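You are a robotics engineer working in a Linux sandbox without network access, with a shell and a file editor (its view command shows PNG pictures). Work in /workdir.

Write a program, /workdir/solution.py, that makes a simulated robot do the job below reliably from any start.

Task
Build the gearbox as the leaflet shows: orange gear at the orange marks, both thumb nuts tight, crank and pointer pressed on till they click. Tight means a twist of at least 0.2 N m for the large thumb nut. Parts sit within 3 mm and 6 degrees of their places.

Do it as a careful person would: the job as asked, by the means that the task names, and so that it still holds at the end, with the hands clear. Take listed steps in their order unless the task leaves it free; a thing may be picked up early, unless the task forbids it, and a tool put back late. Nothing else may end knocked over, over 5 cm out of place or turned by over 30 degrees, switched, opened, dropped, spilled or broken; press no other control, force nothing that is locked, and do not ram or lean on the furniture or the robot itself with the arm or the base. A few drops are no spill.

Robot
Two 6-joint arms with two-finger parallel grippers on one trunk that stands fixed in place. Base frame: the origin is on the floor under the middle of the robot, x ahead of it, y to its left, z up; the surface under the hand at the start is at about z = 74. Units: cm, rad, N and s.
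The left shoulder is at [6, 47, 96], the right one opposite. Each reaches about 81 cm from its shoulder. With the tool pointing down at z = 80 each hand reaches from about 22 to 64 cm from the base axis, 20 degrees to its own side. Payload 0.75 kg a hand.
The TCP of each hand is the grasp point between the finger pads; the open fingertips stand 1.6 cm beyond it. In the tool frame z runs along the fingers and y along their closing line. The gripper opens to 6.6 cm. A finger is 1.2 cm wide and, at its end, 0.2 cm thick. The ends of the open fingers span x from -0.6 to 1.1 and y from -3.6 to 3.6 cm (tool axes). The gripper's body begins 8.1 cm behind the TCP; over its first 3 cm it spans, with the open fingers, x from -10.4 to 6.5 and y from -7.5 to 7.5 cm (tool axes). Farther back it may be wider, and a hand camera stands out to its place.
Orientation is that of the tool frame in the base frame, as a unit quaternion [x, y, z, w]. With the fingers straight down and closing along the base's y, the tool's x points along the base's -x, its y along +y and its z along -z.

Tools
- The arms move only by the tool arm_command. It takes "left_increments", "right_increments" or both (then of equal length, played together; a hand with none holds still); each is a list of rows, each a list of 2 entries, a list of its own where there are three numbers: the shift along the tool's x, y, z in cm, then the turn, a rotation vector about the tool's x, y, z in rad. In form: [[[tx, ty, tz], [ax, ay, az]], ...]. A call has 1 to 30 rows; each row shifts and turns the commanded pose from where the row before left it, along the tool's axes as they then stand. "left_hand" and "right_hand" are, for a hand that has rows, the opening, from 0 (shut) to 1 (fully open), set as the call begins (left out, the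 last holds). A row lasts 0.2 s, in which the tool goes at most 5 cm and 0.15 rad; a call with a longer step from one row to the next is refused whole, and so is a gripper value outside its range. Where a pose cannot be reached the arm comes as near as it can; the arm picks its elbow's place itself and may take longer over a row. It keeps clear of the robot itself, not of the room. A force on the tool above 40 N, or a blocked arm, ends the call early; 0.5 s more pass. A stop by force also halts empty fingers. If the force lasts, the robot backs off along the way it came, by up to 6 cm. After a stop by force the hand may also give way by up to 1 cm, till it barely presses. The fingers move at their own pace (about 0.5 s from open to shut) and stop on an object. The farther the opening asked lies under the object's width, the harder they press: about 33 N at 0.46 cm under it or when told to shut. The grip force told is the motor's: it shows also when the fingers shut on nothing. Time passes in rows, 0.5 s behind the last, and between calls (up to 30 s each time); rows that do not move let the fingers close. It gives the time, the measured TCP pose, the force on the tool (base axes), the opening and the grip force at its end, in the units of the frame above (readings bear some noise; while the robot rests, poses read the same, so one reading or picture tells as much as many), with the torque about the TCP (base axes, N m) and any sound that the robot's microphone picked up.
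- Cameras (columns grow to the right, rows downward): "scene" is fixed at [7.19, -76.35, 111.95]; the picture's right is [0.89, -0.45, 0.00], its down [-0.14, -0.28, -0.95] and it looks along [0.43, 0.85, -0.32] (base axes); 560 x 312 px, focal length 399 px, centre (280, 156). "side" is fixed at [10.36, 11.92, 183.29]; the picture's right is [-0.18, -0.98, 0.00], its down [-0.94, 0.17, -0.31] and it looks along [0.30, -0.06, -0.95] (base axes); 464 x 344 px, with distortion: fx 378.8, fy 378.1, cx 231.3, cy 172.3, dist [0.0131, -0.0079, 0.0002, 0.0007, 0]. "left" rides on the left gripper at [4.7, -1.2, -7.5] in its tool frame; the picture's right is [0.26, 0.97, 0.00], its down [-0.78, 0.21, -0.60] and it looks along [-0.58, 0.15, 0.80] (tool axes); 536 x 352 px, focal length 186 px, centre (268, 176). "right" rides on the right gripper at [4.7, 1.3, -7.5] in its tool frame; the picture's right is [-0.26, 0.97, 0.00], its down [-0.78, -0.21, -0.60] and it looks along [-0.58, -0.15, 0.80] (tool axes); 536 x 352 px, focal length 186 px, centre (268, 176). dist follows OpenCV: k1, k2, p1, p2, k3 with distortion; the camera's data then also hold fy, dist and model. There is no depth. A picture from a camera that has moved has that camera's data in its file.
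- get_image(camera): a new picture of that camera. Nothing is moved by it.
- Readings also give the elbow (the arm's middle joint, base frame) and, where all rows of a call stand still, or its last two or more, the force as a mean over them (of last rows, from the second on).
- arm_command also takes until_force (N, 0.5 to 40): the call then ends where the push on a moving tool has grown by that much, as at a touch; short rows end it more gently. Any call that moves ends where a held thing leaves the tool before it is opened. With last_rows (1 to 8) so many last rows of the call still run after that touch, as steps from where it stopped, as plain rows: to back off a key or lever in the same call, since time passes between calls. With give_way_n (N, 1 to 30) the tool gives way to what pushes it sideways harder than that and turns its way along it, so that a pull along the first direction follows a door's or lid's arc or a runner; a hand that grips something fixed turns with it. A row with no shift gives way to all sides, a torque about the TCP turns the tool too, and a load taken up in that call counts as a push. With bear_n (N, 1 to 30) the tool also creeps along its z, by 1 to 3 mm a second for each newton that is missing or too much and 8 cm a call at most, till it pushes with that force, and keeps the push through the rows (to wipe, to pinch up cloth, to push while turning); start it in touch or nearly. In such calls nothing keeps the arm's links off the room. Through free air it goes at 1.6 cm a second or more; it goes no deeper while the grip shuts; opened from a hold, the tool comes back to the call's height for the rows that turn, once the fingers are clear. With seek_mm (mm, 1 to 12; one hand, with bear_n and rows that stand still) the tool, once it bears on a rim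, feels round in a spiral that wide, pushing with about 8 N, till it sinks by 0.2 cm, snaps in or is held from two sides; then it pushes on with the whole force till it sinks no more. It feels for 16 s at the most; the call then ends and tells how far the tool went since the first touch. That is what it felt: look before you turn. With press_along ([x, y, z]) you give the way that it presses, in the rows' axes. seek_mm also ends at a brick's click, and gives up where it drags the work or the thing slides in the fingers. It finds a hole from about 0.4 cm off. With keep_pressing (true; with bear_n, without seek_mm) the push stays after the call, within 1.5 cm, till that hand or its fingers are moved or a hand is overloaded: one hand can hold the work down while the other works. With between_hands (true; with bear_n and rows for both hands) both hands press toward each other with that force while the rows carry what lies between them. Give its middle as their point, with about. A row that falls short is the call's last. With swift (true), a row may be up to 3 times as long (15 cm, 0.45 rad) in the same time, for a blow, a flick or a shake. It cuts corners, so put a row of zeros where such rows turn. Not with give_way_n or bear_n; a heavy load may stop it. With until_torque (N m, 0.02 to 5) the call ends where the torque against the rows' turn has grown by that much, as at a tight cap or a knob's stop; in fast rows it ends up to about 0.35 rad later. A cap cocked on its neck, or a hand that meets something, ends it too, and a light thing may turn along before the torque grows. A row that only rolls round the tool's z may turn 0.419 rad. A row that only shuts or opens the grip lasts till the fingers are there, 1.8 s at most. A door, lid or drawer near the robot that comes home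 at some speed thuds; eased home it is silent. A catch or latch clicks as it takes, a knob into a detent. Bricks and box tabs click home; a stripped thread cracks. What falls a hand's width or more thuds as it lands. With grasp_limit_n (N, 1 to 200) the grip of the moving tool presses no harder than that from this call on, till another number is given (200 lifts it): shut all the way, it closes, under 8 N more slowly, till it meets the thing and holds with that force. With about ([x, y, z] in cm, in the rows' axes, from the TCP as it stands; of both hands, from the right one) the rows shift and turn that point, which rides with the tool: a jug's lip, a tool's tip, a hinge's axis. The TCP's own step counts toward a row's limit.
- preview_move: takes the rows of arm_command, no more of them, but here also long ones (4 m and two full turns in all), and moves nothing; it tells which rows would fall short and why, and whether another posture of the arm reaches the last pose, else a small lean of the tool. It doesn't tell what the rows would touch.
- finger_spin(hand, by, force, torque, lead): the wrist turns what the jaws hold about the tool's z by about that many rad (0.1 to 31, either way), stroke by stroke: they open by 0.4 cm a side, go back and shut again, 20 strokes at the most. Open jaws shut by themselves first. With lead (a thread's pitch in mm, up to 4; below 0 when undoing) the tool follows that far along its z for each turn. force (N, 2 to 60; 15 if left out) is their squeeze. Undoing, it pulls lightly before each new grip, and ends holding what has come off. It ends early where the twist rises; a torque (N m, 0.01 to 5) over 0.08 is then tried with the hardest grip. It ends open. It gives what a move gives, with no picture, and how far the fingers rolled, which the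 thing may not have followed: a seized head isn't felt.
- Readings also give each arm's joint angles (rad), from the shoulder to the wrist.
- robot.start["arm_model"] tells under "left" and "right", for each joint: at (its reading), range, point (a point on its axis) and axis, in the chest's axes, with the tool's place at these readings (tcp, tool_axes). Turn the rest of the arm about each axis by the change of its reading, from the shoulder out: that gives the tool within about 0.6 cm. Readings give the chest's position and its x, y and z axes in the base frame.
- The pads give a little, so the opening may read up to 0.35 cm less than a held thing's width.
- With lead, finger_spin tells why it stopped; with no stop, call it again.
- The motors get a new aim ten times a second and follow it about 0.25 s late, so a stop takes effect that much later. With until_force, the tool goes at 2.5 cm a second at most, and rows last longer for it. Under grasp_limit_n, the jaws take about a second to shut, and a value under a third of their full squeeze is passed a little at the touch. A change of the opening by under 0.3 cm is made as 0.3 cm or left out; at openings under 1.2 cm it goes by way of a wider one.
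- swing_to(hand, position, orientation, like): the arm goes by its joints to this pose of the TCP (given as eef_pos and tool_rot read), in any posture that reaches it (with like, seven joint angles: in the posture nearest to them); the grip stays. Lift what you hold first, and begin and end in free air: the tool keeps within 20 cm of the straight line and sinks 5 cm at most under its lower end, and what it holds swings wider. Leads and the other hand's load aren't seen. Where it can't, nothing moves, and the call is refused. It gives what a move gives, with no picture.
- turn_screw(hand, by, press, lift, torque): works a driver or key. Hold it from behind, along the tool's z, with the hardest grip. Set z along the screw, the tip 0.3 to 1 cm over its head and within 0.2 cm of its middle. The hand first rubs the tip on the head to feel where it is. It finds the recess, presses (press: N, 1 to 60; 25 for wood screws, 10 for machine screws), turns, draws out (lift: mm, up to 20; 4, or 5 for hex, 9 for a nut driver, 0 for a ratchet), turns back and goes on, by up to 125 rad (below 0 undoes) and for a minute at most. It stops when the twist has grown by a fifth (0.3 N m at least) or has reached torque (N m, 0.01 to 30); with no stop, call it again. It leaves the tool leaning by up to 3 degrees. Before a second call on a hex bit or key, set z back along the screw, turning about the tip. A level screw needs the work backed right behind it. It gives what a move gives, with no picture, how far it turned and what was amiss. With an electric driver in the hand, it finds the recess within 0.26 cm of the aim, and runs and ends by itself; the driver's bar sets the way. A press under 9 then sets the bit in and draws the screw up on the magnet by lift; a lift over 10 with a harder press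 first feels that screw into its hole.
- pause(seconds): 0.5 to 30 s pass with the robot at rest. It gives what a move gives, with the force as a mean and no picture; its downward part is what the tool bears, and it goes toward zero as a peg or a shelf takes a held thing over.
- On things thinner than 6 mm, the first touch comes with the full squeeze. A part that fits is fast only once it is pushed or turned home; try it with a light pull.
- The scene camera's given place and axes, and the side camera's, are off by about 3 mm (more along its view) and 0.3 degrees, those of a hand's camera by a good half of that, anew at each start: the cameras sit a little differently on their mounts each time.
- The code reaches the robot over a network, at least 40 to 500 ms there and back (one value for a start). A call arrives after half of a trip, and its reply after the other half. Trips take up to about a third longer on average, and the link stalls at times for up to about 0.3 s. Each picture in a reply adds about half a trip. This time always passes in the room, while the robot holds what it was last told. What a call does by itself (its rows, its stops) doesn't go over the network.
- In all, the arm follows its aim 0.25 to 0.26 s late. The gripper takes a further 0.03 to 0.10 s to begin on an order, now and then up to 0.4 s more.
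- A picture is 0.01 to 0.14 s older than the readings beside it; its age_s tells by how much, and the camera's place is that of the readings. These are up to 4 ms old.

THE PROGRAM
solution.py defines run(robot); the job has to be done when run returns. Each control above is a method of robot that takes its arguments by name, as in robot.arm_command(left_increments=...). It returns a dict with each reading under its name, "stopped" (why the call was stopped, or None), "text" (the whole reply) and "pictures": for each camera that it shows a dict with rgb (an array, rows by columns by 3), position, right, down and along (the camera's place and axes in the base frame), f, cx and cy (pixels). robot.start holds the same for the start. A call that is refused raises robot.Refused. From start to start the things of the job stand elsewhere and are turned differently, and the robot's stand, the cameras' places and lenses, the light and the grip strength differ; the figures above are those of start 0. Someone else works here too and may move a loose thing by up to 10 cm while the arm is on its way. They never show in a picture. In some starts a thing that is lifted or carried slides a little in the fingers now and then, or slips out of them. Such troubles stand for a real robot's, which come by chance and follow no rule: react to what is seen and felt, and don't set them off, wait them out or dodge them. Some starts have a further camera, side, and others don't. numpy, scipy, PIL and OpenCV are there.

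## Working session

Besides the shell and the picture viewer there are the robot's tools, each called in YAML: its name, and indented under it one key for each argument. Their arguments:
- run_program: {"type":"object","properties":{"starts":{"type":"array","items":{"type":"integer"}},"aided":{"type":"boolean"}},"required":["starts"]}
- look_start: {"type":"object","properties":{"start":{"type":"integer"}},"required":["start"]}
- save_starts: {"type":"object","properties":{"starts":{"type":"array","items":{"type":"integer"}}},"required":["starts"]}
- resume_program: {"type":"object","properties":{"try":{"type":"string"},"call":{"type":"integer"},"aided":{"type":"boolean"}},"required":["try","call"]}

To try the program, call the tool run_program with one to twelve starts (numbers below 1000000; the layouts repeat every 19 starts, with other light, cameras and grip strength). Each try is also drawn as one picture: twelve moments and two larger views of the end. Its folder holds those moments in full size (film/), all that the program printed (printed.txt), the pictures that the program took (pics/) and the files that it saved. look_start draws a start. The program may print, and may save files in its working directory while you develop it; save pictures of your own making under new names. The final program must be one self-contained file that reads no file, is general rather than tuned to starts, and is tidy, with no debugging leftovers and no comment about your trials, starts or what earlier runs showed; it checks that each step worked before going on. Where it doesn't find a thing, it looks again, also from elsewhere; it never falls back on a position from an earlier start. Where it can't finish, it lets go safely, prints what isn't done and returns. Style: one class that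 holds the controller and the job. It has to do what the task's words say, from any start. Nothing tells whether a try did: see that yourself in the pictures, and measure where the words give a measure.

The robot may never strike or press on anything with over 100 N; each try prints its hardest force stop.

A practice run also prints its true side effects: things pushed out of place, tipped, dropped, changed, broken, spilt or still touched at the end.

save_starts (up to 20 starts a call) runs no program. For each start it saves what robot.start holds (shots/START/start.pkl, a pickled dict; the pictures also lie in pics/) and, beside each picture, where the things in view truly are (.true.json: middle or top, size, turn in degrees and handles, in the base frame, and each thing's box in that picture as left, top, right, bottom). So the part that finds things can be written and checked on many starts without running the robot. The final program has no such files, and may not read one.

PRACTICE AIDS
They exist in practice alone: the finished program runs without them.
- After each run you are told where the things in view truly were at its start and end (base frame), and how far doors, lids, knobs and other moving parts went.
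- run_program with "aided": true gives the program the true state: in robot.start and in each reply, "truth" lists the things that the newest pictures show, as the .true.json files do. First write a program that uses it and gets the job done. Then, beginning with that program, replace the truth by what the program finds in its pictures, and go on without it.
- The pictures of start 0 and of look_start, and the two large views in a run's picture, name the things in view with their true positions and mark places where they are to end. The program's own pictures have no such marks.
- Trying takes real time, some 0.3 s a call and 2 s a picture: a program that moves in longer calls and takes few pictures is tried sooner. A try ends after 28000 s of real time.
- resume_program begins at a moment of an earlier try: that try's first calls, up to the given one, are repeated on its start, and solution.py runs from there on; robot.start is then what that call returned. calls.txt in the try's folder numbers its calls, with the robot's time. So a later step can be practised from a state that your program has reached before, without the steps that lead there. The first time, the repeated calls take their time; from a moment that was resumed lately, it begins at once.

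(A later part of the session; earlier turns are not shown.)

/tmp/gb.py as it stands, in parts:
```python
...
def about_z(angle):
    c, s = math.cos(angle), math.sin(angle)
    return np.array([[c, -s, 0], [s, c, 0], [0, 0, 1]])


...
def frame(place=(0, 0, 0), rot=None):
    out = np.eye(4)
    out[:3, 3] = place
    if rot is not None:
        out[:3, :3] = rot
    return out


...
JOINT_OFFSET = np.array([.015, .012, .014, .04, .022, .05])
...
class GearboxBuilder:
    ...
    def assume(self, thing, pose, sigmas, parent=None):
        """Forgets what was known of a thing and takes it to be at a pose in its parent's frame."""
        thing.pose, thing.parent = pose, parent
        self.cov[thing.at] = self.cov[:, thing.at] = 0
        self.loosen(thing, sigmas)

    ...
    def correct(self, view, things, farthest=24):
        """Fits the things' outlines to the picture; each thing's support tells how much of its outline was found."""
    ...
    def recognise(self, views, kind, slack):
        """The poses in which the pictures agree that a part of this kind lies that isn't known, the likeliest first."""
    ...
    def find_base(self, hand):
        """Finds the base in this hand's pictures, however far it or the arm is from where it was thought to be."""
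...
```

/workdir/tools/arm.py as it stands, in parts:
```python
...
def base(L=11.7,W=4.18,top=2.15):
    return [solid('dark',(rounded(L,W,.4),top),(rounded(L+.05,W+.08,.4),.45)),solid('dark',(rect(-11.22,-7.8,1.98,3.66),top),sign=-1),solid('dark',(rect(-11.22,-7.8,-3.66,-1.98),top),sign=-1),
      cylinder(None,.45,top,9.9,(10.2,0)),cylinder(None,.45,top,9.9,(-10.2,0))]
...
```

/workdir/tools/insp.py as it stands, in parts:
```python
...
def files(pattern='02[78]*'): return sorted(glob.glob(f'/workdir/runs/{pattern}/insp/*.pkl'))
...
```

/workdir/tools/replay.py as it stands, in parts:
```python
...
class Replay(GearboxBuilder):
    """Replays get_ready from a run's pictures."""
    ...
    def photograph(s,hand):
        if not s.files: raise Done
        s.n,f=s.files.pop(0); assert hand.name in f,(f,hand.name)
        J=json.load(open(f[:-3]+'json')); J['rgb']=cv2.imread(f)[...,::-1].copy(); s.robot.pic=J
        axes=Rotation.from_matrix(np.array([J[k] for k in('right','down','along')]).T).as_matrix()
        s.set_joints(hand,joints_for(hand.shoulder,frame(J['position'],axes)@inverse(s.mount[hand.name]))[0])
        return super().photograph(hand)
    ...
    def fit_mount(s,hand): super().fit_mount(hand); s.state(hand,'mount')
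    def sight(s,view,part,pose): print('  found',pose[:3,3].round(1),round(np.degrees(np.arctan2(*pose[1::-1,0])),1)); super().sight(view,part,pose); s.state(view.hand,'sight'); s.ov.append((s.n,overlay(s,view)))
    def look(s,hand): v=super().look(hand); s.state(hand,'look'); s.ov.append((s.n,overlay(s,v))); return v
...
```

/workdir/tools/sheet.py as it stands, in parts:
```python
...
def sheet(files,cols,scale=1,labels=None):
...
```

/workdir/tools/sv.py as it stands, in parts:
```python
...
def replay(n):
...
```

View /workdir/view/a.png

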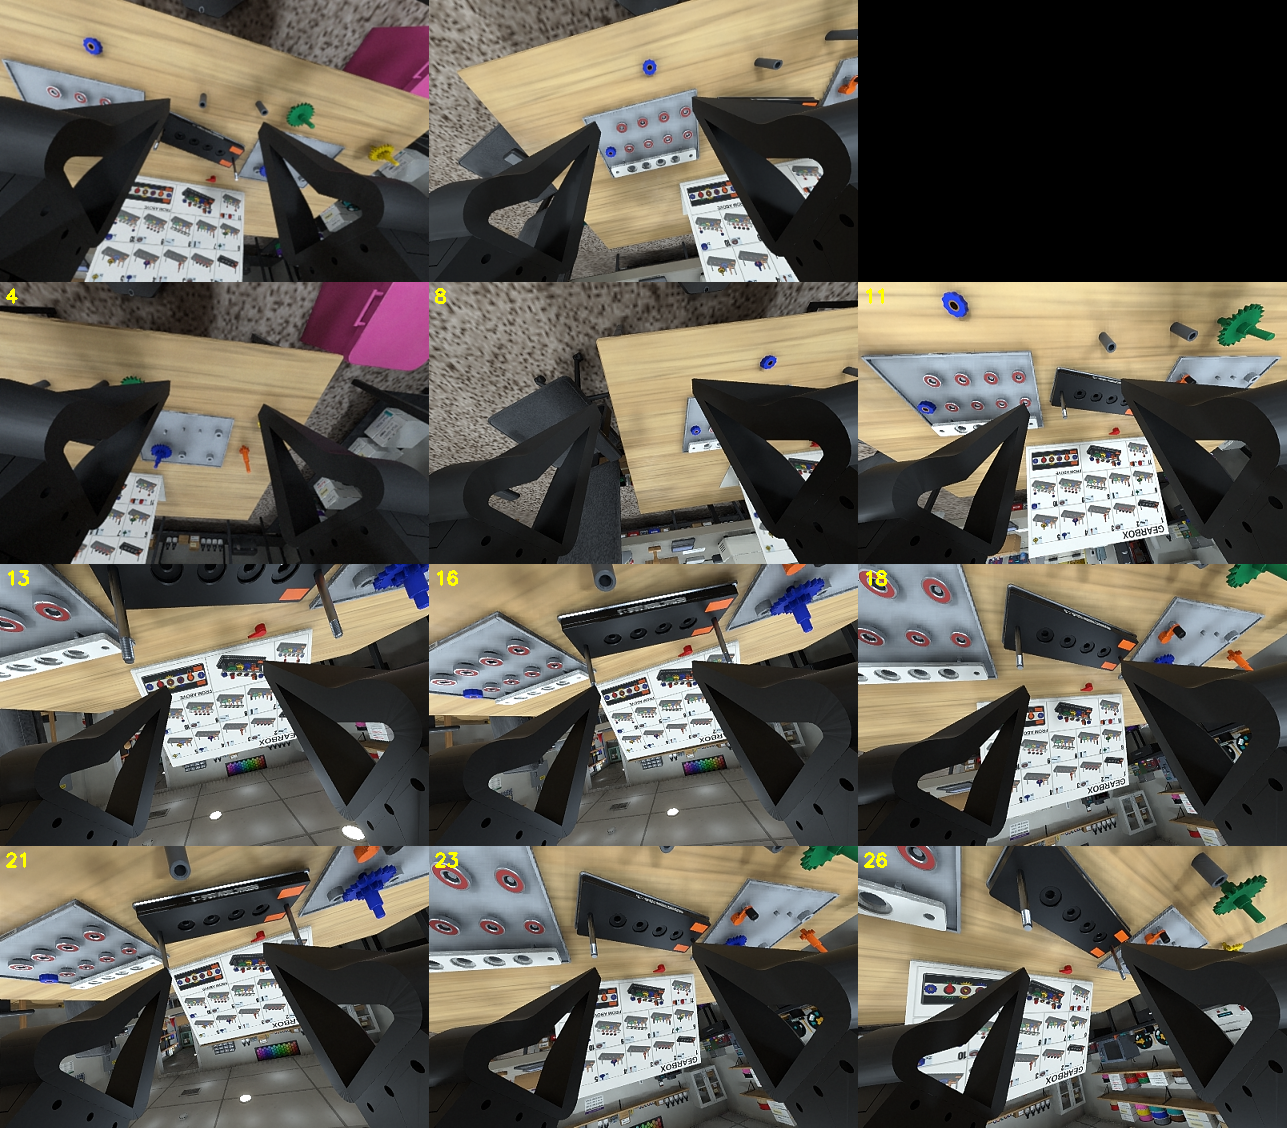

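```bash
cd /workdir/tools; cat > rp2.py <<'E'
from replay import *
def calib(run,last):
    b=Replay(run,last)
    for h in b.hands: b.fit_mount(h)
    seen=set()
    while b.files:
        h=b.hands['right' in b.files[0][1].split('/')[-1]]
        if h.name not in seen:
            try: b.find_base(h)
            except (Done,AssertionError): break
            seen.add(h.name)
        else: b.look(h)
    return b
if __name__=='__main__':
    b=calib(sys.argv[1],int(sys.argv[2])); k=int(sys.argv[3]) if len(sys.argv)>3 else 0
    O=b.ov[k:k+8]; cv2.imwrite('/workdir/view/a.png',sheet([o[1][:400,200:900] for o in O],2,.9,[str(o[0]) for o in O]))
E
python rp2.py 044_start201 102
```

```text
4 mount left mount [ 0.29 -0.16 -0.25] [ 0.08 -0.02 -0.03] err [0. 0. 0. 0. 0. 0.] base None None
8 mount right mount [0.14 0.04 0.09] [ 0.08 -0.01  0.1 ] err [0. 0. 0. 0. 0. 0.] base None None
  found [55.5  7.4 74. ] -102.1
11 sight right mount [0.14 0.04 0.09] [ 0.08 -0.01  0.1 ] err [-0.   0.1  0.1  0.3  0.1  0.1] base (array([55.1,  7.2, 74. ]), np.float64(-103.6)) 0.99
13 look right mount [0.14 0.04 0.09] [ 0.08 -0.    0.11] err [ 0.   0.3  0.7 -0.7  0.5 -0.6] base (array([54.6,  6.2, 74. ]), np.float64(-101.9)) 0.62
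16 look right mount [0.14 0.04 0.09] [ 0.04 -0.01  0.11] err [ 0.1  0.6  0.5 -1.7  0.6 -0.7] base (array([55.2,  5.7, 74. ]), np.float64(-101.0)) 0.42
18 look right mount [0.15 0.04 0.1 ] [ 0.   -0.02  0.11] err [ 0.   0.6  0.3 -1.3 -0.2 -0.8] base (array([55. ,  6.4, 74. ]), np.float64(-101.7)) 0.74
21 look right mount [0.15 0.04 0.1 ] [ 0.   -0.02  0.11] err [ 0.   0.6  0.3 -1.3 -0.2 -0.8] base (array([55. ,  6.4, 74. ]), np.float64(-101.7)) 0.25
23 look right mount [0.15 0.04 0.1 ] [-0.01 -0.02  0.11] err [ 0.   0.5  0.2 -1.2 -0.5 -0.7] base (array([54.9,  6.7, 74. ]), np.float64(-101.9)) 0.74
26 look right mount [0.15 0.05 0.1 ] [-0.02 -0.03  0.11] err [ 0.1  0.3  0.5 -0.5 -1.2 -0.8] base (array([54.1,  8.5, 74. ]), np.float64(-104.2)) 0.57
28 look right mount [0.15 0.04 0.09] [ 0.02 -0.03  0.1 ] err [ 0.1  0.3  0.4 -0.2 -1.3 -0.3] base (array([54.2,  8.7, 74. ]), np.float64(-104.1)) 0.76
  found [53.9  9.6 74. ] -105.0
33 sight left mount [ 0.29 -0.16 -0.25] [ 0.07 -0.02 -0.03] err [-0.3 -0.  -0.1  0.  -0.3 -0.7] base (array([53.9,  8.9, 74. ]), np.float64(-104.1)) 0.99
35 look left mount [ 0.29 -0.16 -0.25] [ 0.07 -0.01 -0.03] err [-0.2 -0.  -0.2  0.  -0.2 -0.2] base (array([54. ,  8.9, 74. ]), np.float64(-104.5)) 0.96
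38 look left mount [ 0.29 -0.16 -0.25] [ 0.08 -0.   -0.03] err [-0.2 -0.  -0.2  0.  -0.2 -0.2] base (array([54.,  9., 74.]), np.float64(-104.6)) 0.96
40 look left mount [ 0.29 -0.16 -0.25] [ 0.06 -0.   -0.03] err [-0.2 -0.  -0.2  0.  -0.2 -0.2] base (array([54.,  9., 74.]), np.float64(-104.6)) 0.97
43 look left mount [ 0.3  -0.16 -0.25] [ 0.01 -0.01 -0.04] err [-0.2 -0.  -0.1  0.  -0.3 -0.1] base (array([54. ,  8.9, 74. ]), np.float64(-104.6)) 1.0
45 look left mount [ 0.3  -0.16 -0.24] [ 0.01 -0.   -0.03] err [-0.2 -0.  -0.1 -0.  -0.2 -0.1] base (array([54. ,  8.9, 74. ]), np.float64(-104.6)) 0.96
48 look left mount [ 0.3  -0.16 -0.24] [-0.01 -0.02 -0.04] err [-0.2 -0.1 -0.1 -0.  -0.2 -0.1] base (array([54. ,  8.9, 74. ]), np.float64(-104.7)) 0.99
50 look left mount [ 0.3  -0.16 -0.24] [-0.01 -0.02 -0.04] err [-0.2 -0.1 -0.1 -0.  -0.2 -0.1] base (array([54.,  9., 74.]), np.float64(-104.7)) 0.98
53 look left mount [ 0.3  -0.16 -0.24] [-0.01 -0.02 -0.04] err [-0.2 -0.1 -0.  -0.1 -0.2 -0.1] base (array([53.9,  9. , 74. ]), np.float64(-104.7)) 1.0
55 look left mount [ 0.3  -0.16 -0.24] [-0.01 -0.02 -0.04] err [-0.2 -0.1 -0.  -0.1 -0.2 -0.1] base (array([53.9,  9. , 74. ]), np.float64(-104.7)) None
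58 look left mount [ 0.3  -0.16 -0.24] [-0.01 -0.03 -0.05] err [-0.2 -0.1  0.  -0.  -0.2 -0. ] base (array([53.9,  9. , 74. ]), np.float64(-104.7)) 1.0
60 look left mount [ 0.3  -0.16 -0.24] [-0.01 -0.03 -0.05] err [-0.2 -0.1  0.  -0.  -0.2 -0. ] base (array([53.9,  9. , 74. ]), np.float64(-104.7)) None
63 look left mount [ 0.3  -0.16 -0.24] [-0.01 -0.03 -0.05] err [-0.2 -0.1  0.  -0.  -0.2 -0. ] base (array([53.9,  9. , 74. ]), np.float64(-104.7)) None
65 look left mount [ 0.3  -0.16 -0.24] [-0.01 -0.03 -0.05] err [-0.2 -0.1  0.  -0.  -0.2 -0. ] base (array([53.9,  9. , 74. ]), np.float64(-104.7)) None
69 look right mount [0.15 0.05 0.1 ] [ 0.   -0.04  0.1 ] err [ 0.3  0.4  0.3 -0.1 -1.4  0.1] base (array([53.9,  9. , 74. ]), np.float64(-104.7)) 0.33
72 look right mount [0.15 0.05 0.1 ] [-0.   -0.05  0.1 ] err [ 0.4  0.4  0.3 -0.  -1.3  0.2] base (array([54. ,  9.1, 74. ]), np.float64(-104.6)) 0.84
75 look right mount [0.15 0.05 0.1 ] [-0.   -0.05  0.1 ] err [ 0.4  0.4  0.3 -0.  -1.3  0.2] base (array([54. ,  9.1, 74. ]), np.float64(-104.6)) 0.4
77 look right mount [0.15 0.05 0.1 ] [-0.01 -0.05  0.1 ] err [ 0.4  0.4  0.3 -0.  -1.3  0.3] base (array([54. ,  9.2, 74. ]), np.float64(-104.5)) 0.84
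80 look right mount [0.15 0.04 0.12] [-0.01 -0.01  0.12] err [ 0.4  0.3  0.4  0.2 -1.2 -0. ] base (array([54.1,  9.1, 74. ]), np.float64(-104.3)) 0.52
82 look right mount [0.15 0.04 0.11] [-0.03 -0.01  0.12] err [ 0.4  0.1  0.5  0.3 -0.9  0.2] base (array([54.6,  7.7, 74. ]), np.float64(-106.7)) 0.46
85 look right mount [0.16 0.03 0.11] [-0.09  0.04  0.14] err [ 0.3  0.   0.5  0.4 -0.8  0.2] base (array([54.5,  7.9, 74. ]), np.float64(-106.3)) 0.61
87 look right mount [0.16 0.04 0.11] [-0.11  0.03  0.14] err [ 0.3 -0.   0.5  0.5 -0.7  0.3] base (array([54.4,  7.7, 74. ]), np.float64(-106.3)) 0.45
90 look right mount [0.16 0.04 0.11] [-0.11  0.03  0.14] err [ 0.3 -0.   0.5  0.5 -0.7  0.3] base (array([54.4,  7.7, 74. ]), np.float64(-106.3)) None
92 look right mount [0.16 0.04 0.11] [-0.11  0.03  0.14] err [ 0.3 -0.   0.5  0.5 -0.7  0.3] base (array([54.4,  7.7, 74. ]), np.float64(-106.3)) None
94 look right mount [0.16 0.04 0.11] [-0.11  0.03  0.14] err [ 0.3 -0.   0.5  0.5 -0.7  0.3] base (array([54.4,  7.7, 74. ]), np.float64(-106.3)) None
97 look right mount [0.16 0.04 0.11] [-0.11  0.03  0.14] err [ 0.3 -0.   0.5  0.5 -0.7  0.3] base (array([54.4,  7.7, 74. ]), np.float64(-106.3)) None
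100 look right mount [0.16 0.04 0.11] [-0.11  0.03  0.14] err [ 0.3 -0.   0.5  0.5 -0.7  0.3] base (array([54.4,  7.7, 74. ]), np.float64(-106.3)) None
102 look right mount [0.16 0.04 0.11] [-0.11  0.03  0.14] err [ 0.3 -0.   0.5  0.5 -0.7  0.3] base (array([54.4,  7.7, 74. ]), np.float64(-106.3)) None
```

View /workdir/view/a.png

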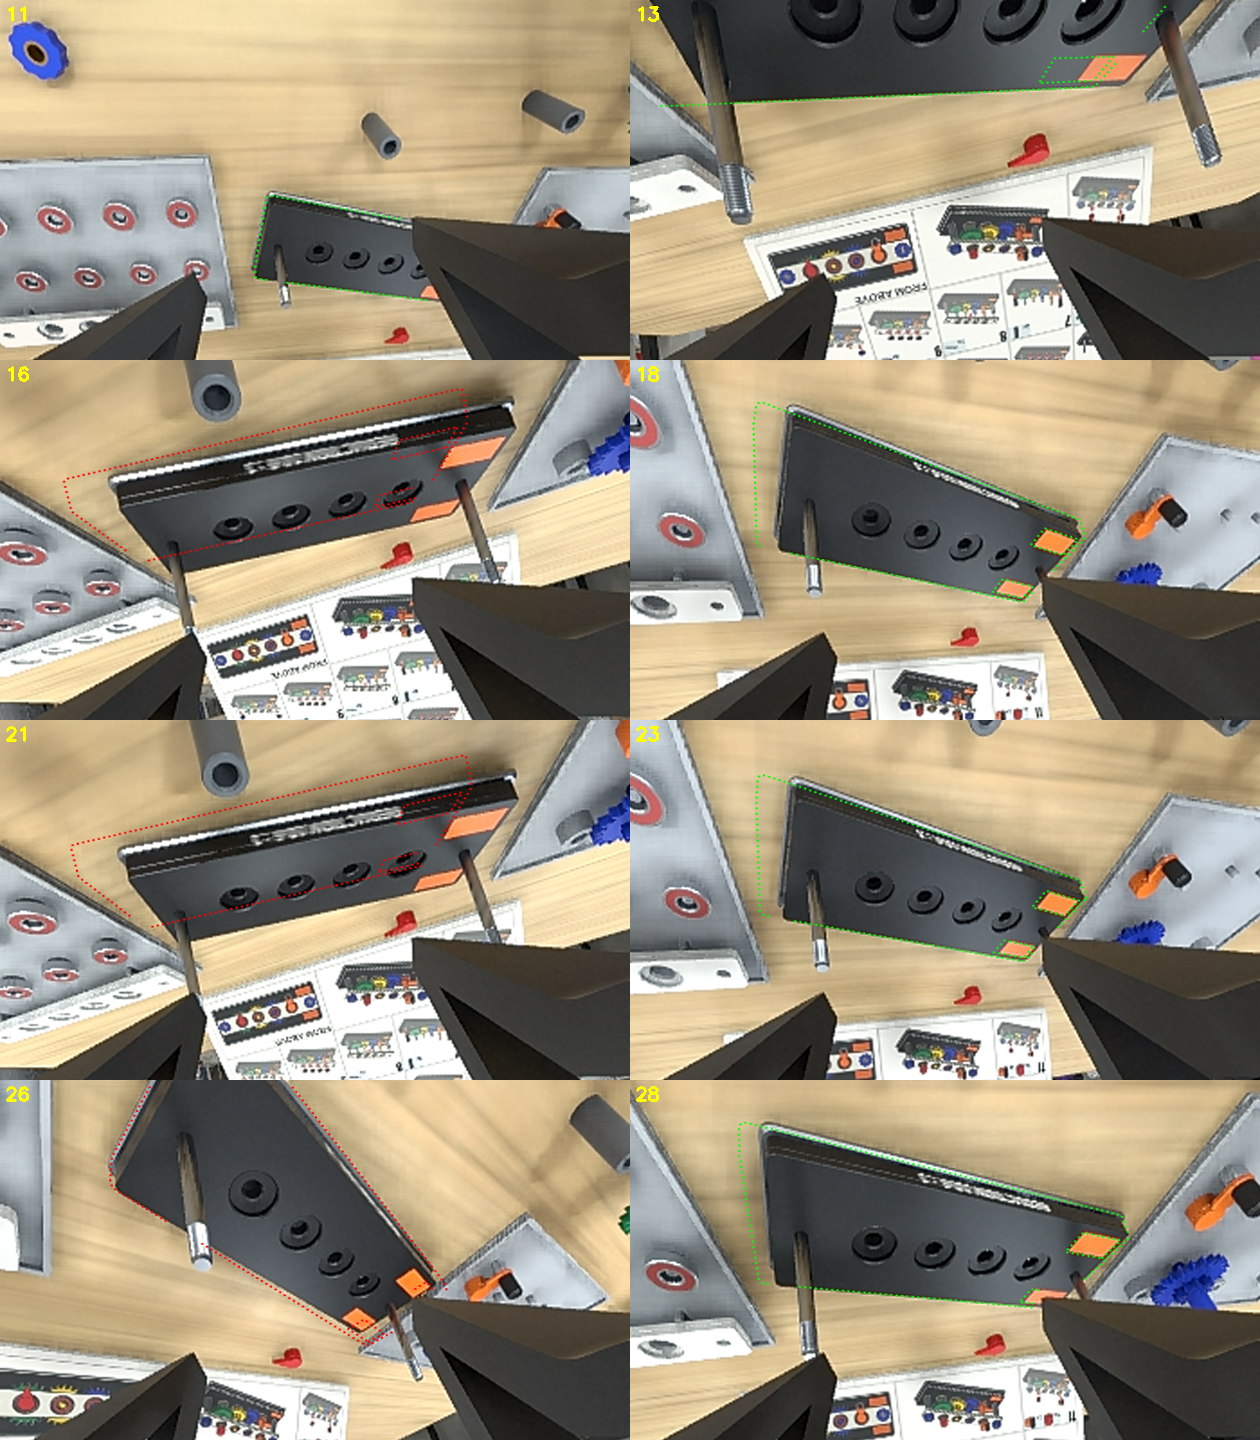

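```bash
cd /workdir; for r in 036 037 038 039 040 041 042 043 044; do echo -n "$r: "; for d in runs/${r}_start*; do n=${d##*start}; if [ -f $d/pics/011_right.png -o -f $d/pics/012_right.png ]; then if [ -f shots/$n/start.pkl ]; then echo -n "[$n] "; else echo -n "$n "; fi; fi; done; echo; done; df -h /workdir | tail -1
```

```text
036: 
037: 102 86 87 88 89 90 91 92 93 94 95 96 
038: 
039: 104 105 106 107 108 109 110 111 112 113 114 115 
040: 116 117 118 119 120 121 122 124 125 127 131 132 
041: 133 134 135 136 137 138 139 140 141 142 143 144 
042: 
043: 145 146 147 148 149 150 151 152 154 157 
044: 200 [201] 202 [203] 204 205 206 207 208 209 210 211 
/dev/vda        252G   17G   65G  21% /
```

save_starts:
  starts: [102,86,87,88,89,90,91,92,93,94,95,96,104,105,106,107,108,109,110,111]

```text
shots/102: start.pkl, pics/000_scene.true.json, pics/000_right.true.json, pics/000_left.true.json, pics/000_side.true.json
shots/86: start.pkl, pics/000_scene.true.json, pics/000_right.true.json, pics/000_left.true.json, pics/000_side.true.json
shots/87: start.pkl, pics/000_scene.true.json, pics/000_right.true.json, pics/000_left.true.json, pics/000_side.true.json
shots/88: start.pkl, pics/000_scene.true.json, pics/000_right.true.json, pics/000_left.true.json, pics/000_side.true.json
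shots/89: start.pkl, pics/000_scene.true.json, pics/000_right.true.json, pics/000_left.true.json, pics/000_side.true.json
shots/90: start.pkl, pics/000_scene.true.json, pics/000_right.true.json, pics/000_left.true.json, pics/000_side.true.json
shots/91: start.pkl, pics/000_scene.true.json, pics/000_right.true.json, pics/000_left.true.json, pics/000_side.true.json
shots/92: start.pkl, pics/000_scene.true.json, pics/000_right.true.json, pics/000_left.true.json, pics/000_side.true.json
shots/93: start.pkl, pics/000_scene.true.json, pics/000_right.true.json, pics/000_left.true.json, pics/000_side.true.json
shots/94: start.pkl, pics/000_scene.true.json, pics/000_right.true.json, pics/000_left.true.json, pics/000_side.true.json
shots/95: start.pkl, pics/000_scene.true.json, pics/000_right.true.json, pics/000_left.true.json, pics/000_side.true.json
shots/96: start.pkl, pics/000_scene.true.json, pics/000_right.true.json, pics/000_left.true.json, pics/000_side.true.json
shots/104: start.pkl, pics/000_scene.true.json, pics/000_right.true.json, pics/000_left.true.json, pics/000_side.true.json
shots/105: start.pkl, pics/000_scene.true.json, pics/000_right.true.json, pics/000_left.true.json, pics/000_side.true.json
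shots/106: start.pkl, pics/000_scene.true.json, pics/000_right.true.json, pics/000_left.true.json, pics/000_side.true.json
shots/107: start.pkl, pics/000_scene.true.json, pics/000_right.true.json, pics/000_left.true.json, pics/000_side.true.json
shots/108: start.pkl, pics/000_scene.true.json, pics/000_right.true.json, pics/000_left.true.json, pics/000_side.true.json
shots/109: start.pkl, pics/000_scene.true.json, pics/000_right.true.json, pics/000_left.true.json, pics/000_side.true.json
shots/110: start.pkl, pics/000_scene.true.json, pics/000_right.true.json, pics/000_left.true.json, pics/000_side.true.json
shots/111: start.pkl, pics/000_scene.true.json, pics/000_right.true.json, pics/000_left.true.json, pics/000_side.true.json
```

save_starts:
  starts: [112,113,114,115,116,117,118,119,120,121,122,124,125,127,131,132,133,134,135,136]

```text
shots/112: start.pkl, pics/000_scene.true.json, pics/000_right.true.json, pics/000_left.true.json, pics/000_side.true.json
shots/113: start.pkl, pics/000_scene.true.json, pics/000_right.true.json, pics/000_left.true.json, pics/000_side.true.json
shots/114: start.pkl, pics/000_scene.true.json, pics/000_right.true.json, pics/000_left.true.json, pics/000_side.true.json
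shots/115: start.pkl, pics/000_scene.true.json, pics/000_right.true.json, pics/000_left.true.json, pics/000_side.true.json
shots/116: start.pkl, pics/000_scene.true.json, pics/000_right.true.json, pics/000_left.true.json, pics/000_side.true.json
shots/117: start.pkl, pics/000_scene.true.json, pics/000_right.true.json, pics/000_left.true.json, pics/000_side.true.json
shots/118: start.pkl, pics/000_scene.true.json, pics/000_right.true.json, pics/000_left.true.json, pics/000_side.true.json
shots/119: start.pkl, pics/000_scene.true.json, pics/000_right.true.json, pics/000_left.true.json, pics/000_side.true.json
shots/120: start.pkl, pics/000_scene.true.json, pics/000_right.true.json, pics/000_left.true.json, pics/000_side.true.json
shots/121: start.pkl, pics/000_scene.true.json, pics/000_right.true.json, pics/000_left.true.json, pics/000_side.true.json
shots/122: start.pkl, pics/000_scene.true.json, pics/000_right.true.json, pics/000_left.true.json, pics/000_side.true.json
shots/124: start.pkl, pics/000_scene.true.json, pics/000_right.true.json, pics/000_left.true.json, pics/000_side.true.json
shots/125: start.pkl, pics/000_scene.true.json, pics/000_right.true.json, pics/000_left.true.json, pics/000_side.true.json
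shots/127: start.pkl, pics/000_scene.true.json, pics/000_right.true.json, pics/000_left.true.json, pics/000_side.true.json
shots/131: start.pkl, pics/000_scene.true.json, pics/000_right.true.json, pics/000_left.true.json, pics/000_side.true.json
shots/132: start.pkl, pics/000_scene.true.json, pics/000_right.true.json, pics/000_left.true.json, pics/000_side.true.json
shots/133: start.pkl, pics/000_scene.true.json, pics/000_right.true.json, pics/000_left.true.json, pics/000_side.true.json
shots/134: start.pkl, pics/000_scene.true.json, pics/000_right.true.json, pics/000_left.true.json, pics/000_side.true.json
shots/135: start.pkl, pics/000_scene.true.json, pics/000_right.true.json, pics/000_left.true.json, pics/000_side.true.json
shots/136: start.pkl, pics/000_scene.true.json, pics/000_right.true.json, pics/000_left.true.json, pics/000_side.true.json
```

save_starts:
  starts: [137,138,139,140,141,142,143,144,200,202,204,205,206,207,208,209,210,211,149,152]

```text
shots/137: start.pkl, pics/000_scene.true.json, pics/000_right.true.json, pics/000_left.true.json, pics/000_side.true.json
shots/138: start.pkl, pics/000_scene.true.json, pics/000_right.true.json, pics/000_left.true.json, pics/000_side.true.json
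shots/139: start.pkl, pics/000_scene.true.json, pics/000_right.true.json, pics/000_left.true.json, pics/000_side.true.json
shots/140: start.pkl, pics/000_scene.true.json, pics/000_right.true.json, pics/000_left.true.json, pics/000_side.true.json
shots/141: start.pkl, pics/000_scene.true.json, pics/000_right.true.json, pics/000_left.true.json, pics/000_side.true.json
shots/142: start.pkl, pics/000_scene.true.json, pics/000_right.true.json, pics/000_left.true.json, pics/000_side.true.json
shots/143: start.pkl, pics/000_scene.true.json, pics/000_right.true.json, pics/000_left.true.json, pics/000_side.true.json
shots/144: start.pkl, pics/000_scene.true.json, pics/000_right.true.json, pics/000_left.true.json, pics/000_side.true.json
shots/200: start.pkl, pics/000_scene.true.json, pics/000_right.true.json, pics/000_left.true.json, pics/000_side.true.json
shots/202: start.pkl, pics/000_scene.true.json, pics/000_right.true.json, pics/000_left.true.json, pics/000_side.true.json
shots/204: start.pkl, pics/000_scene.true.json, pics/000_right.true.json, pics/000_left.true.json, pics/000_side.true.json
shots/205: start.pkl, pics/000_scene.true.json, pics/000_right.true.json, pics/000_left.true.json, pics/000_side.true.json
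shots/206: start.pkl, pics/000_scene.true.json, pics/000_right.true.json, pics/000_left.true.json, pics/000_side.true.json
shots/207: start.pkl, pics/000_scene.true.json, pics/000_right.true.json, pics/000_left.true.json, pics/000_side.true.json
shots/208: start.pkl, pics/000_scene.true.json, pics/000_right.true.json, pics/000_left.true.json, pics/000_side.true.json
shots/209: start.pkl, pics/000_scene.true.json, pics/000_right.true.json, pics/000_left.true.json, pics/000_side.true.json
shots/210: start.pkl, pics/000_scene.true.json, pics/000_right.true.json, pics/000_left.true.json, pics/000_side.true.json
shots/211: start.pkl, pics/000_scene.true.json, pics/000_right.true.json, pics/000_left.true.json, pics/000_side.true.json
shots/149: start.pkl, pics/000_scene.true.json, pics/000_right.true.json, pics/000_left.true.json, pics/000_side.true.json
shots/152: start.pkl, pics/000_scene.true.json, pics/000_right.true.json, pics/000_left.true.json, pics/000_side.true.json
```

```bash
cd /workdir/tools; cat > rp3.py <<'E'
from replay import *
import io,contextlib
from multiprocessing import Pool
RUNS=[d.split('/')[-1] for r in('037','039','040','041','044') for d in sorted(glob.glob(f'/workdir/runs/{r}_start*'))]
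class Q(Replay):
    def state(s,hand,tag):
        if tag!='mount': s.tr.append(f'{hand.name[0] if tag=="sight" else ""}{"--" if s.base.support is None else int(min(99,100*s.base.support))}')
def one(run):
    b=Q(run,105); b.tr=[]
    for h in b.hands: b.fit_mount(h)
    seen=set()
    while b.files:
        h=b.hands['right' in b.files[0][1].split('/')[-1]]
        if h.name not in seen:
            try: b.find_base(h)
            except (Done,AssertionError): break
            seen.add(h.name)
        else: b.look(h)
    return run,' '.join(b.tr)
def quiet(run):
    with contextlib.redirect_stdout(io.StringIO()): return one(run)
if __name__=='__main__':
    import replay; replay.overlay=lambda *a:None
    with Pool(2) as p:
        for r,t in p.imap(quiet,RUNS): print(r[4:].replace('start',''),t.replace(' --',''))
E
time python rp3.py
```

```text
102 r99 97 99 99 99 l99 99 99 95 94 99 99 99 97 99 95 99 98 99 99
86 r97 99 96 95 98 l99 99 85 99 99 99 99 99 99 98 99
87 r98 57 52 17 21 62 11 60 l99 98 97 98 99 98 98 94 99 90 42 44 79
88 r98 97 94 97 98 l99 99 99 99 98 99 99 99 91 99 92 99 99 99 99 99 97
89 r99 99 90 92 97 l99 99 99 99 99 99 99 98 99 91 99
90 r99 99 99 99 99 l99 99 96 95 99 99 99 97 99 99 99 96 86
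91 r99 99 98 98 99 l99 99 99 97 99 97 99 95 98 99 93 87 97
92 r89 99 98 96 99 l97 99 89 96 99 99 99 99 97 99 98 96 99 99 98
93 r99 99 99 97 99 l99 99 99 94 99 98 99 98 95 99 93 92 98 93 99
94 r98 99 99 97 96 l99 99 99 99 99 96 99 99 97 99 93 88 99 99 96 99
95 r97 99 99 99 99 l89 99 87 99 99 92 99 99 98 99 98 99 99 97
96 r98 99 99 97 95 l99 99 97 99 99 94 99 99 99 95 98 98 99 95
104 r99 99 95 96 99 l99 99 99 97 95 99 99 99 95 99 97 94 94 99 97 99 99 95
105 r98 99 95 96 98 l99 99 82 99 99 99 99 97 99 96 99
106 r97 57 46 17 10 80 17 66 l96 95 90 91 98 99 99 98 99 97 47 60 95 99
107 r99 99 94 99 99 l99 99 99 99 97 98 99 99 92 99 95 94 98 99 99 98 90
108 r98 99 89 89 97 l99 99 99 99 99 96 99 98 99 87 99
109 r96 99 99 96 99 l96 99 99 96 99 96 99 87 99 95 99 99 85
110 r99 99 99 99 98 l99 99 99 95 99 97 99 92 94 99 90 99 99 99
111 r99 99 99 97 96 l97 99 87 99 99 99 99 99 97 99 93 94 99 99
112 r99 99 99 99 98 l99 99 99 97 99 95 99 99 92 99 92 94 96 94 99 99
113 r99 99 99 95 96 l99 99 99 94 99 98 99 99 92 99 91 97 99 99 95
114 r98 99 98 97 99 l93 99 93 99 98 90 99 99 99 99 99 97 94
115 r97 99 99 98 92 l97 99 86 99 99 99 99 99 97 89 98 98 99 98
116 r99 98 99 98 99 l99 99 99 92 98 92 99 99 93 99 95 86 89 95 95 88
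117 r99 99 99 96 95 l95 98 97 91 98 97 99 99 95 88 99 92 99 93 95 92
118 r96 99 94 92 93 l98 99 86 99 99 98 99 99 99 95 93 99 97 99 98 99 99 98
119 r99 99 99 92 96 l99 99 99 86 99 97 98 98 90 99 93 99 99 98 97 98 97 91
120 r96 95 97 93 92 l97 99 95 97 99 98 97 99 97 98 91 91 99 98 99
121 r99 97 99 97 99 l99 99 99 95 99 95 99 93 93 96 99 97 99 99 90
122 r99 99 99 97 99 l78 99 98 86 99 92 99 98 99 99 99 99 89 99
124 r97 99 95 96 99 l99 99 77 99 99 98 99 99 99 98 99
125 r97 63 25 58 78 21 38 48 78 47 79 l98 96 97 96 97 98 95 99 99 46 81 46 77 54 72
127 r96 99 86 96 99 l99 99 98 92 99 98 99 99 99 95 98
131 r99 99 97 99 98 l99 99 99 94 99 99 99 99 90 99 93 98 97
132 r99 99 98 99 98 l99 99 99 99 99 95 99 99 97 99 96 99 99 94 95
133 r98 99 99 99 99 l87 99 90 99 99 91 99 99 93 99 99 99 95
134 r95 99 99 97 93 l91 99 99 99 99 96 99 99 99 92 97 97 99
135 r99 99 99 99 98 l99 99 99 86 98 94 97 99 90 99 96 91 89 93 97 93
136 r99 99 96 94 93 l99 98 98 98 95 97 99 99 99 90 99 93 99 88 96 92
137 r96 99 94 94 93 l99 99 85 99 99 99 99 99 99 93 99 99 99 99 99 99 99 99
138 r99 99 99 88 93 l96 99 99 88 97 87 92 99 95 99 89 99 99 99 94 95 94 95
139 r17 r99 99 99 94 97 l80 99 87 99 99 98 90 99 93 94 93 97 98 98
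140 r99 98 99 96 99 l99 99 99 95 92 99 99 94 95 97 99 96 98 99
141 r99 99 99 98 99 l99 99 98 90 99 95 89 99 98 99 98 99 86 99
142 r99 99 95 90 99 l99 99 99 93 97 95 99 99 99 99 98 95 92 99 94 99 99 97
143 r92 99 97 98 98 l99 99 80 98 99 98 99 99 99 97 99
144 r90 61 42 13 13 61 50 54 l99 95 99 96 99 99 99 97 99 50 54 47 53 88 58
200 r84 99 94 97 98 l99 99 78 99 99 96 99 99 99 92 99
201 r98 61 41 74 24 74 57 76 l99 96 96 97 99 96 98 97 99 99 33 83 39 83 52 45 60 45
202 r99 99 94 95 99 l99 99 99 96 98 98 97 95 92 99 95 88 93 99 99 94 95 88
203 r97 99 87 93 97 l99 99 99 87 99 95 99 92 99 83 98
204 r94 99 99 99 99 l95 99 88 94 99 98 98 97 99 99 99 97 87 97
205 r96 99 97 98 97 l99 99 99 99 99 99 99 99 91 99 92 99 99 99
206 r84 99 97 96 95 l99 99 86 99 99 99 99 99 93 99 95 94 98 99
207 r97 87 93 98 96 l99 99 96 88 99 99 99 98 87 99 92 96 92 96 99
208 r99 99 99 92 96 l99 99 99 97 99 93 99 99 93 99 91 99 99 89 99
209 r98 99 99 99 99 l93 99 90 99 99 93 99 99 94 99 99 99 99 98 99
210 r97 99 99 97 95 l91 99 88 99 99 96 99 99 99 95 98 98 99 97
211 r99 99 99 98 99 l99 99 99 90 98 99 99 99 96 99 99 66 89 93 97 92
real	1m31.704s
user	2m55.276s
sys	0m2.992s
```

```bash
cd /workdir/tools; cat > rp4.py <<'E'
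from replay import *
import replay; replay.overlay=lambda *a:None
for run in sys.argv[1:]:
    b=Replay(run,105)
    b.state=lambda *a:None
    for h in b.hands: b.fit_mount(h)
    h=b.hands[1]; b.files=[f for f in b.files if 'right' in f[1].split('/')[-1]]
    b.assume(b.base,frame([53.9,9.4,74],about_z(np.radians(-105))),[.05,.05,.01,.001,.001,.005]); del b.state
    while b.files:
        v=b.photograph(h); F=b.recognise([v],b.base.shape,1.)
        if F and F[0].value>.6: print(round(F[0].value,2),end=' '); b.sight(v,b.base,F[0].pose)
        else: b.correct(v,[b.base]); b.state(h,'plain')
    print(np.degrees(np.sqrt(np.diag(b.cov)[h.at])).round(2), (h.error[:6]/JOINT_OFFSET).round(1))
E
python rp4.py 044_start201 040_start125 | cut -c1-230 | sed 's/np.float64//; s/array//'
```

```text
0.68   found [55.5  7.4 74. ] -102.1
11 sight right mount [0.14 0.04 0.09] [ 0.08 -0.01  0.11] err [ 0.6  0.1 -0.2  2.4 -0.9  0.4] base (([53.9,  9.4, 74. ]), (-105.0)) 1.0
13 plain right mount [0.14 0.03 0.09] [0.1  0.02 0.11] err [ 0.1 -0.1 -0.1  2.9 -0.9 -0.8] base (([53.9,  9.4, 74. ]), (-104.9)) 0.61
16 plain right mount [0.13 0.04 0.09] [ 0.12 -0.02  0.09] err [-0.2 -0.2 -0.1  3.7 -0.9 -1.4] base (([53.9,  9.4, 74. ]), (-105.0)) 0.7
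0.65   found [53.8  9.8 74. ] -105.0
18 sight right mount [0.14 0.04 0.06] [ 0.1  -0.04  0.08] err [-0.4 -0.6  0.3  3.9 -1.  -1.5] base (([53.9,  9.4, 74. ]), (-105.0)) 0.97
21 plain right mount [0.15 0.05 0.05] [ 0.03 -0.08  0.07] err [-0.5 -0.6  0.2  4.3 -0.6 -1.7] base (([53.9,  9.4, 74. ]), (-105.0)) 0.98
0.65   found [53.3  9.6 74. ] -105.0
23 sight right mount [0.16 0.06 0.04] [-0.01 -0.09  0.06] err [-0.6 -0.8  0.4  4.4 -0.8 -1.8] base (([53.9,  9.4, 74. ]), (-105.0)) 0.97
0.7   found [53.3 10.1 74. ] -105.0
26 sight right mount [0.16 0.06 0.02] [-0.03 -0.11  0.05] err [-0.8 -0.9  0.7  4.5 -1.2 -1.9] base (([53.9,  9.4, 74. ]), (-105.0)) 0.95
0.65   found [54.2  9.6 74. ] -105.0
28 sight right mount [0.16 0.06 0.02] [-0.04 -0.13  0.05] err [-0.8 -0.9  0.8  4.5 -1.2 -1.9] base (([53.9,  9.4, 74. ]), (-105.0)) 0.96
0.6   found [54.2  8.2 74. ] -105.0
69 sight right mount [0.18 0.06 0.02] [-0.12 -0.09  0.07] err [-0.9 -0.9  0.6  4.9 -1.2 -2.4] base (([53.9,  9.4, 74. ]), (-104.8)) 0.94
0.65   found [53.9  9.6 74. ] -105.0
72 sight right mount [0.18 0.06 0.02] [-0.12 -0.1   0.06] err [-0.9 -0.9  0.6  4.9 -1.2 -2.5] base (([53.9,  9.4, 74. ]), (-104.8)) 0.97
75 plain right mount [0.18 0.06 0.02] [-0.17 -0.08  0.07] err [-0.9 -0.9  0.6  5.  -1.2 -2.7] base (([53.9,  9.4, 74. ]), (-104.7)) 0.94
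0.65   found [54.   9.5 74. ] -105.0
77 sight right mount [0.18 0.06 0.02] [-0.17 -0.09  0.07] err [-1.  -0.9  0.5  5.  -1.1 -2.7] base (([53.9,  9.4, 74. ]), (-104.6)) 0.97
0.73   found [53.6  9.6 74. ] -105.0
80 sight right mount [0.19 0.06 0.02] [-0.18 -0.09  0.07] err [-1.  -0.9  0.6  5.  -1.2 -2.7] base (([53.9,  9.4, 74. ]), (-104.7)) 0.97
0.72   found [54.2 10.  74. ] -105.0
82 sight right mount [0.19 0.06 0.02] [-0.2  -0.05  0.08] err [-1.  -0.9  0.7  5.  -1.3 -2.8] base (([54. ,  9.5, 74. ]), (-104.7)) 0.96
0.65   found [54.1  9.5 74. ] -105.0
85 sight right mount [0.19 0.06 0.03] [-0.22 -0.06  0.08] err [-1.  -0.9  0.7  5.  -1.3 -2.8] base (([54. ,  9.5, 74. ]), (-104.7)) 0.97
0.72   found [54.1  9.9 74. ] -105.0
87 sight right mount [0.2  0.05 0.02] [-0.23 -0.03  0.09] err [-1.  -1.   0.7  5.  -1.3 -2.8] base (([54. ,  9.5, 74. ]), (-104.7)) 0.94
90 plain right mount [0.2  0.05 0.02] [-0.23 -0.03  0.09] err [-1.  -1.   0.7  5.  -1.3 -2.8] base (([54. ,  9.5, 74. ]), (-104.7)) None
92 plain right mount [0.2  0.05 0.02] [-0.23 -0.03  0.09] err [-1.  -1.   0.7  5.  -1.3 -2.8] base (([54. ,  9.5, 74. ]), (-104.7)) None
94 plain right mount [0.2  0.05 0.02] [-0.23 -0.03  0.09] err [-1.  -1.   0.7  5.  -1.3 -2.8] base (([54. ,  9.5, 74. ]), (-104.7)) None
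97 plain right mount [0.2  0.05 0.02] [-0.23 -0.03  0.09] err [-1.  -1.   0.7  5.  -1.3 -2.8] base (([54. ,  9.5, 74. ]), (-104.7)) None
100 plain right mount [0.2  0.05 0.02] [-0.23 -0.03  0.09] err [-1.  -1.   0.7  5.  -1.3 -2.8] base (([54. ,  9.5, 74. ]), (-104.7)) None
102 plain right mount [0.2  0.05 0.02] [-0.23 -0.03  0.09] err [-1.  -1.   0.7  5.  -1.3 -2.8] base (([54. ,  9.5, 74. ]), (-104.7)) None
[0.11 0.21 0.37 0.22 0.29 0.29 0.11 0.11 0.17 0.34 0.29 0.34] [-1.2 -1.4  0.9  2.2 -1.  -1. ]
0.67   found [55.7  7.8 74. ] -103.2
10 sight right mount [ 0.21  0.15 -0.1 ] [0.08 0.03 0.16] err [ 0.6  0.1 -0.1  2.2 -0.7  0.5] base (([53.9,  9.4, 74. ]), (-104.9)) 0.81
12 plain right mount [ 0.22  0.14 -0.1 ] [0.06 0.07 0.17] err [-0.4 -0.  -0.1  3.4 -0.6 -1.5] base (([53.9,  9.4, 74. ]), (-104.9)) 0.65
15 plain right mount [ 0.22  0.15 -0.12] [0.05 0.03 0.15] err [-0.3 -0.3 -0.1  3.9  0.1 -1.6] base (([53.9,  9.4, 74. ]), (-104.9)) 0.97
17 plain right mount [ 0.23  0.16 -0.13] [-0.02  0.    0.14] err [-0.5 -0.5 -0.1  4.1 -0.3 -1.9] base (([53.9,  9.4, 74. ]), (-104.9)) 0.98
20 plain right mount [ 0.23  0.16 -0.12] [-0.02 -0.01  0.13] err [-0.5 -0.4 -0.2  4.1 -0.3 -1.9] base (([53.9,  9.4, 74. ]), (-104.8)) 0.99
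22 plain right mount [ 0.24  0.17 -0.13] [-0.08 -0.03  0.13] err [-0.5 -0.4 -0.2  4.3 -0.2 -2. ] base (([53.9,  9.4, 74. ]), (-104.8)) 0.95
0.67   found [53.2  9.6 74. ] -106.1
25 sight right mount [ 0.25  0.18 -0.16] [-0.13 -0.09  0.1 ] err [-0.7 -0.7  0.2  4.5 -0.7 -2.3] base (([53.9,  9.4, 74. ]), (-104.8)) 0.95
0.63   found [54.3  9.3 74. ] -106.8
27 sight right mount [ 0.25  0.18 -0.16] [-0.13 -0.09  0.1 ] err [-0.7 -0.7  0.2  4.5 -0.7 -2.3] base (([53.9,  9.4, 74. ]), (-104.8)) 0.97
0.62   found [54.4  9.5 74. ] -105.0
30 sight right mount [ 0.25  0.19 -0.16] [-0.14 -0.1   0.1 ] err [-0.7 -0.7  0.3  4.5 -0.7 -2.3] base (([53.9,  9.4, 74. ]), (-104.8)) 0.98
0.68   found [53.5  9.8 74. ] -106.8
32 sight right mount [ 0.25  0.19 -0.17] [-0.16 -0.12  0.09] err [-0.8 -0.8  0.5  4.6 -1.  -2.4] base (([53.9,  9.4, 74. ]), (-104.8)) 0.95
0.63   found [54.4  9.8 74. ] -106.8
35 sight right mount [ 0.25  0.19 -0.17] [-0.17 -0.12  0.09] err [-0.8 -0.9  0.6  4.6 -1.  -2.4] base (([53.9,  9.4, 74. ]), (-104.8)) 0.97
76 plain right mount [ 0.25  0.19 -0.17] [-0.15 -0.1   0.09] err [-0.8 -0.9  0.7  4.6 -1.1 -2.3] base (([53.9,  9.4, 74. ]), (-104.8)) 0.72
0.67   found [53.9  8.7 74. ] -105.0
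78 sight right mount [ 0.26  0.19 -0.17] [-0.2  -0.09  0.1 ] err [-0.8 -0.9  0.6  4.8 -1.1 -2.4] base (([53.9,  9.4, 74. ]), (-104.8)) 0.98
0.73   found [54.3 10.3 74. ] -105.0
81 sight right mount [ 0.27  0.18 -0.17] [-0.22 -0.04  0.12] err [-0.9 -0.9  0.7  4.8 -1.1 -2.5] base (([53.9,  9.5, 74. ]), (-104.8)) 0.94
83 plain right mount [ 0.27  0.18 -0.17] [-0.22 -0.04  0.12] err [-0.9 -0.9  0.7  4.8 -1.1 -2.5] base (([53.9,  9.5, 74. ]), (-104.8)) None
85 plain right mount [ 0.27  0.18 -0.17] [-0.22 -0.04  0.12] err [-0.9 -0.9  0.7  4.8 -1.1 -2.5] base (([53.9,  9.5, 74. ]), (-104.8)) None
88 plain right mount [ 0.27  0.18 -0.17] [-0.22 -0.04  0.12] err [-0.9 -0.9  0.7  4.8 -1.1 -2.5] base (([53.9,  9.5, 74. ]), (-104.8)) None
90 plain right mount [ 0.27  0.18 -0.17] [-0.22 -0.04  0.12] err [-0.9 -0.9  0.7  4.8 -1.1 -2.5] base (([53.9,  9.5, 74. ]), (-104.8)) None
93 plain right mount [ 0.27  0.18 -0.17] [-0.22 -0.04  0.12] err [-0.9 -0.9  0.7  4.8 -1.1 -2.5] base (([53.9,  9.5, 74. ]), (-104.8)) None
95 plain right mount [ 0.27  0.18 -0.17] [-0.22 -0.04  0.12] err [-0.9 -0.9  0.7  4.8 -1.1 -2.5] base (([53.9,  9.5, 74. ]), (-104.8)) None
[0.12 0.22 0.37 0.24 0.28 0.32 0.11 0.11 0.17 0.34 0.29 0.34] [-1.  -1.4  0.9  2.1 -0.9 -0.9]
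```

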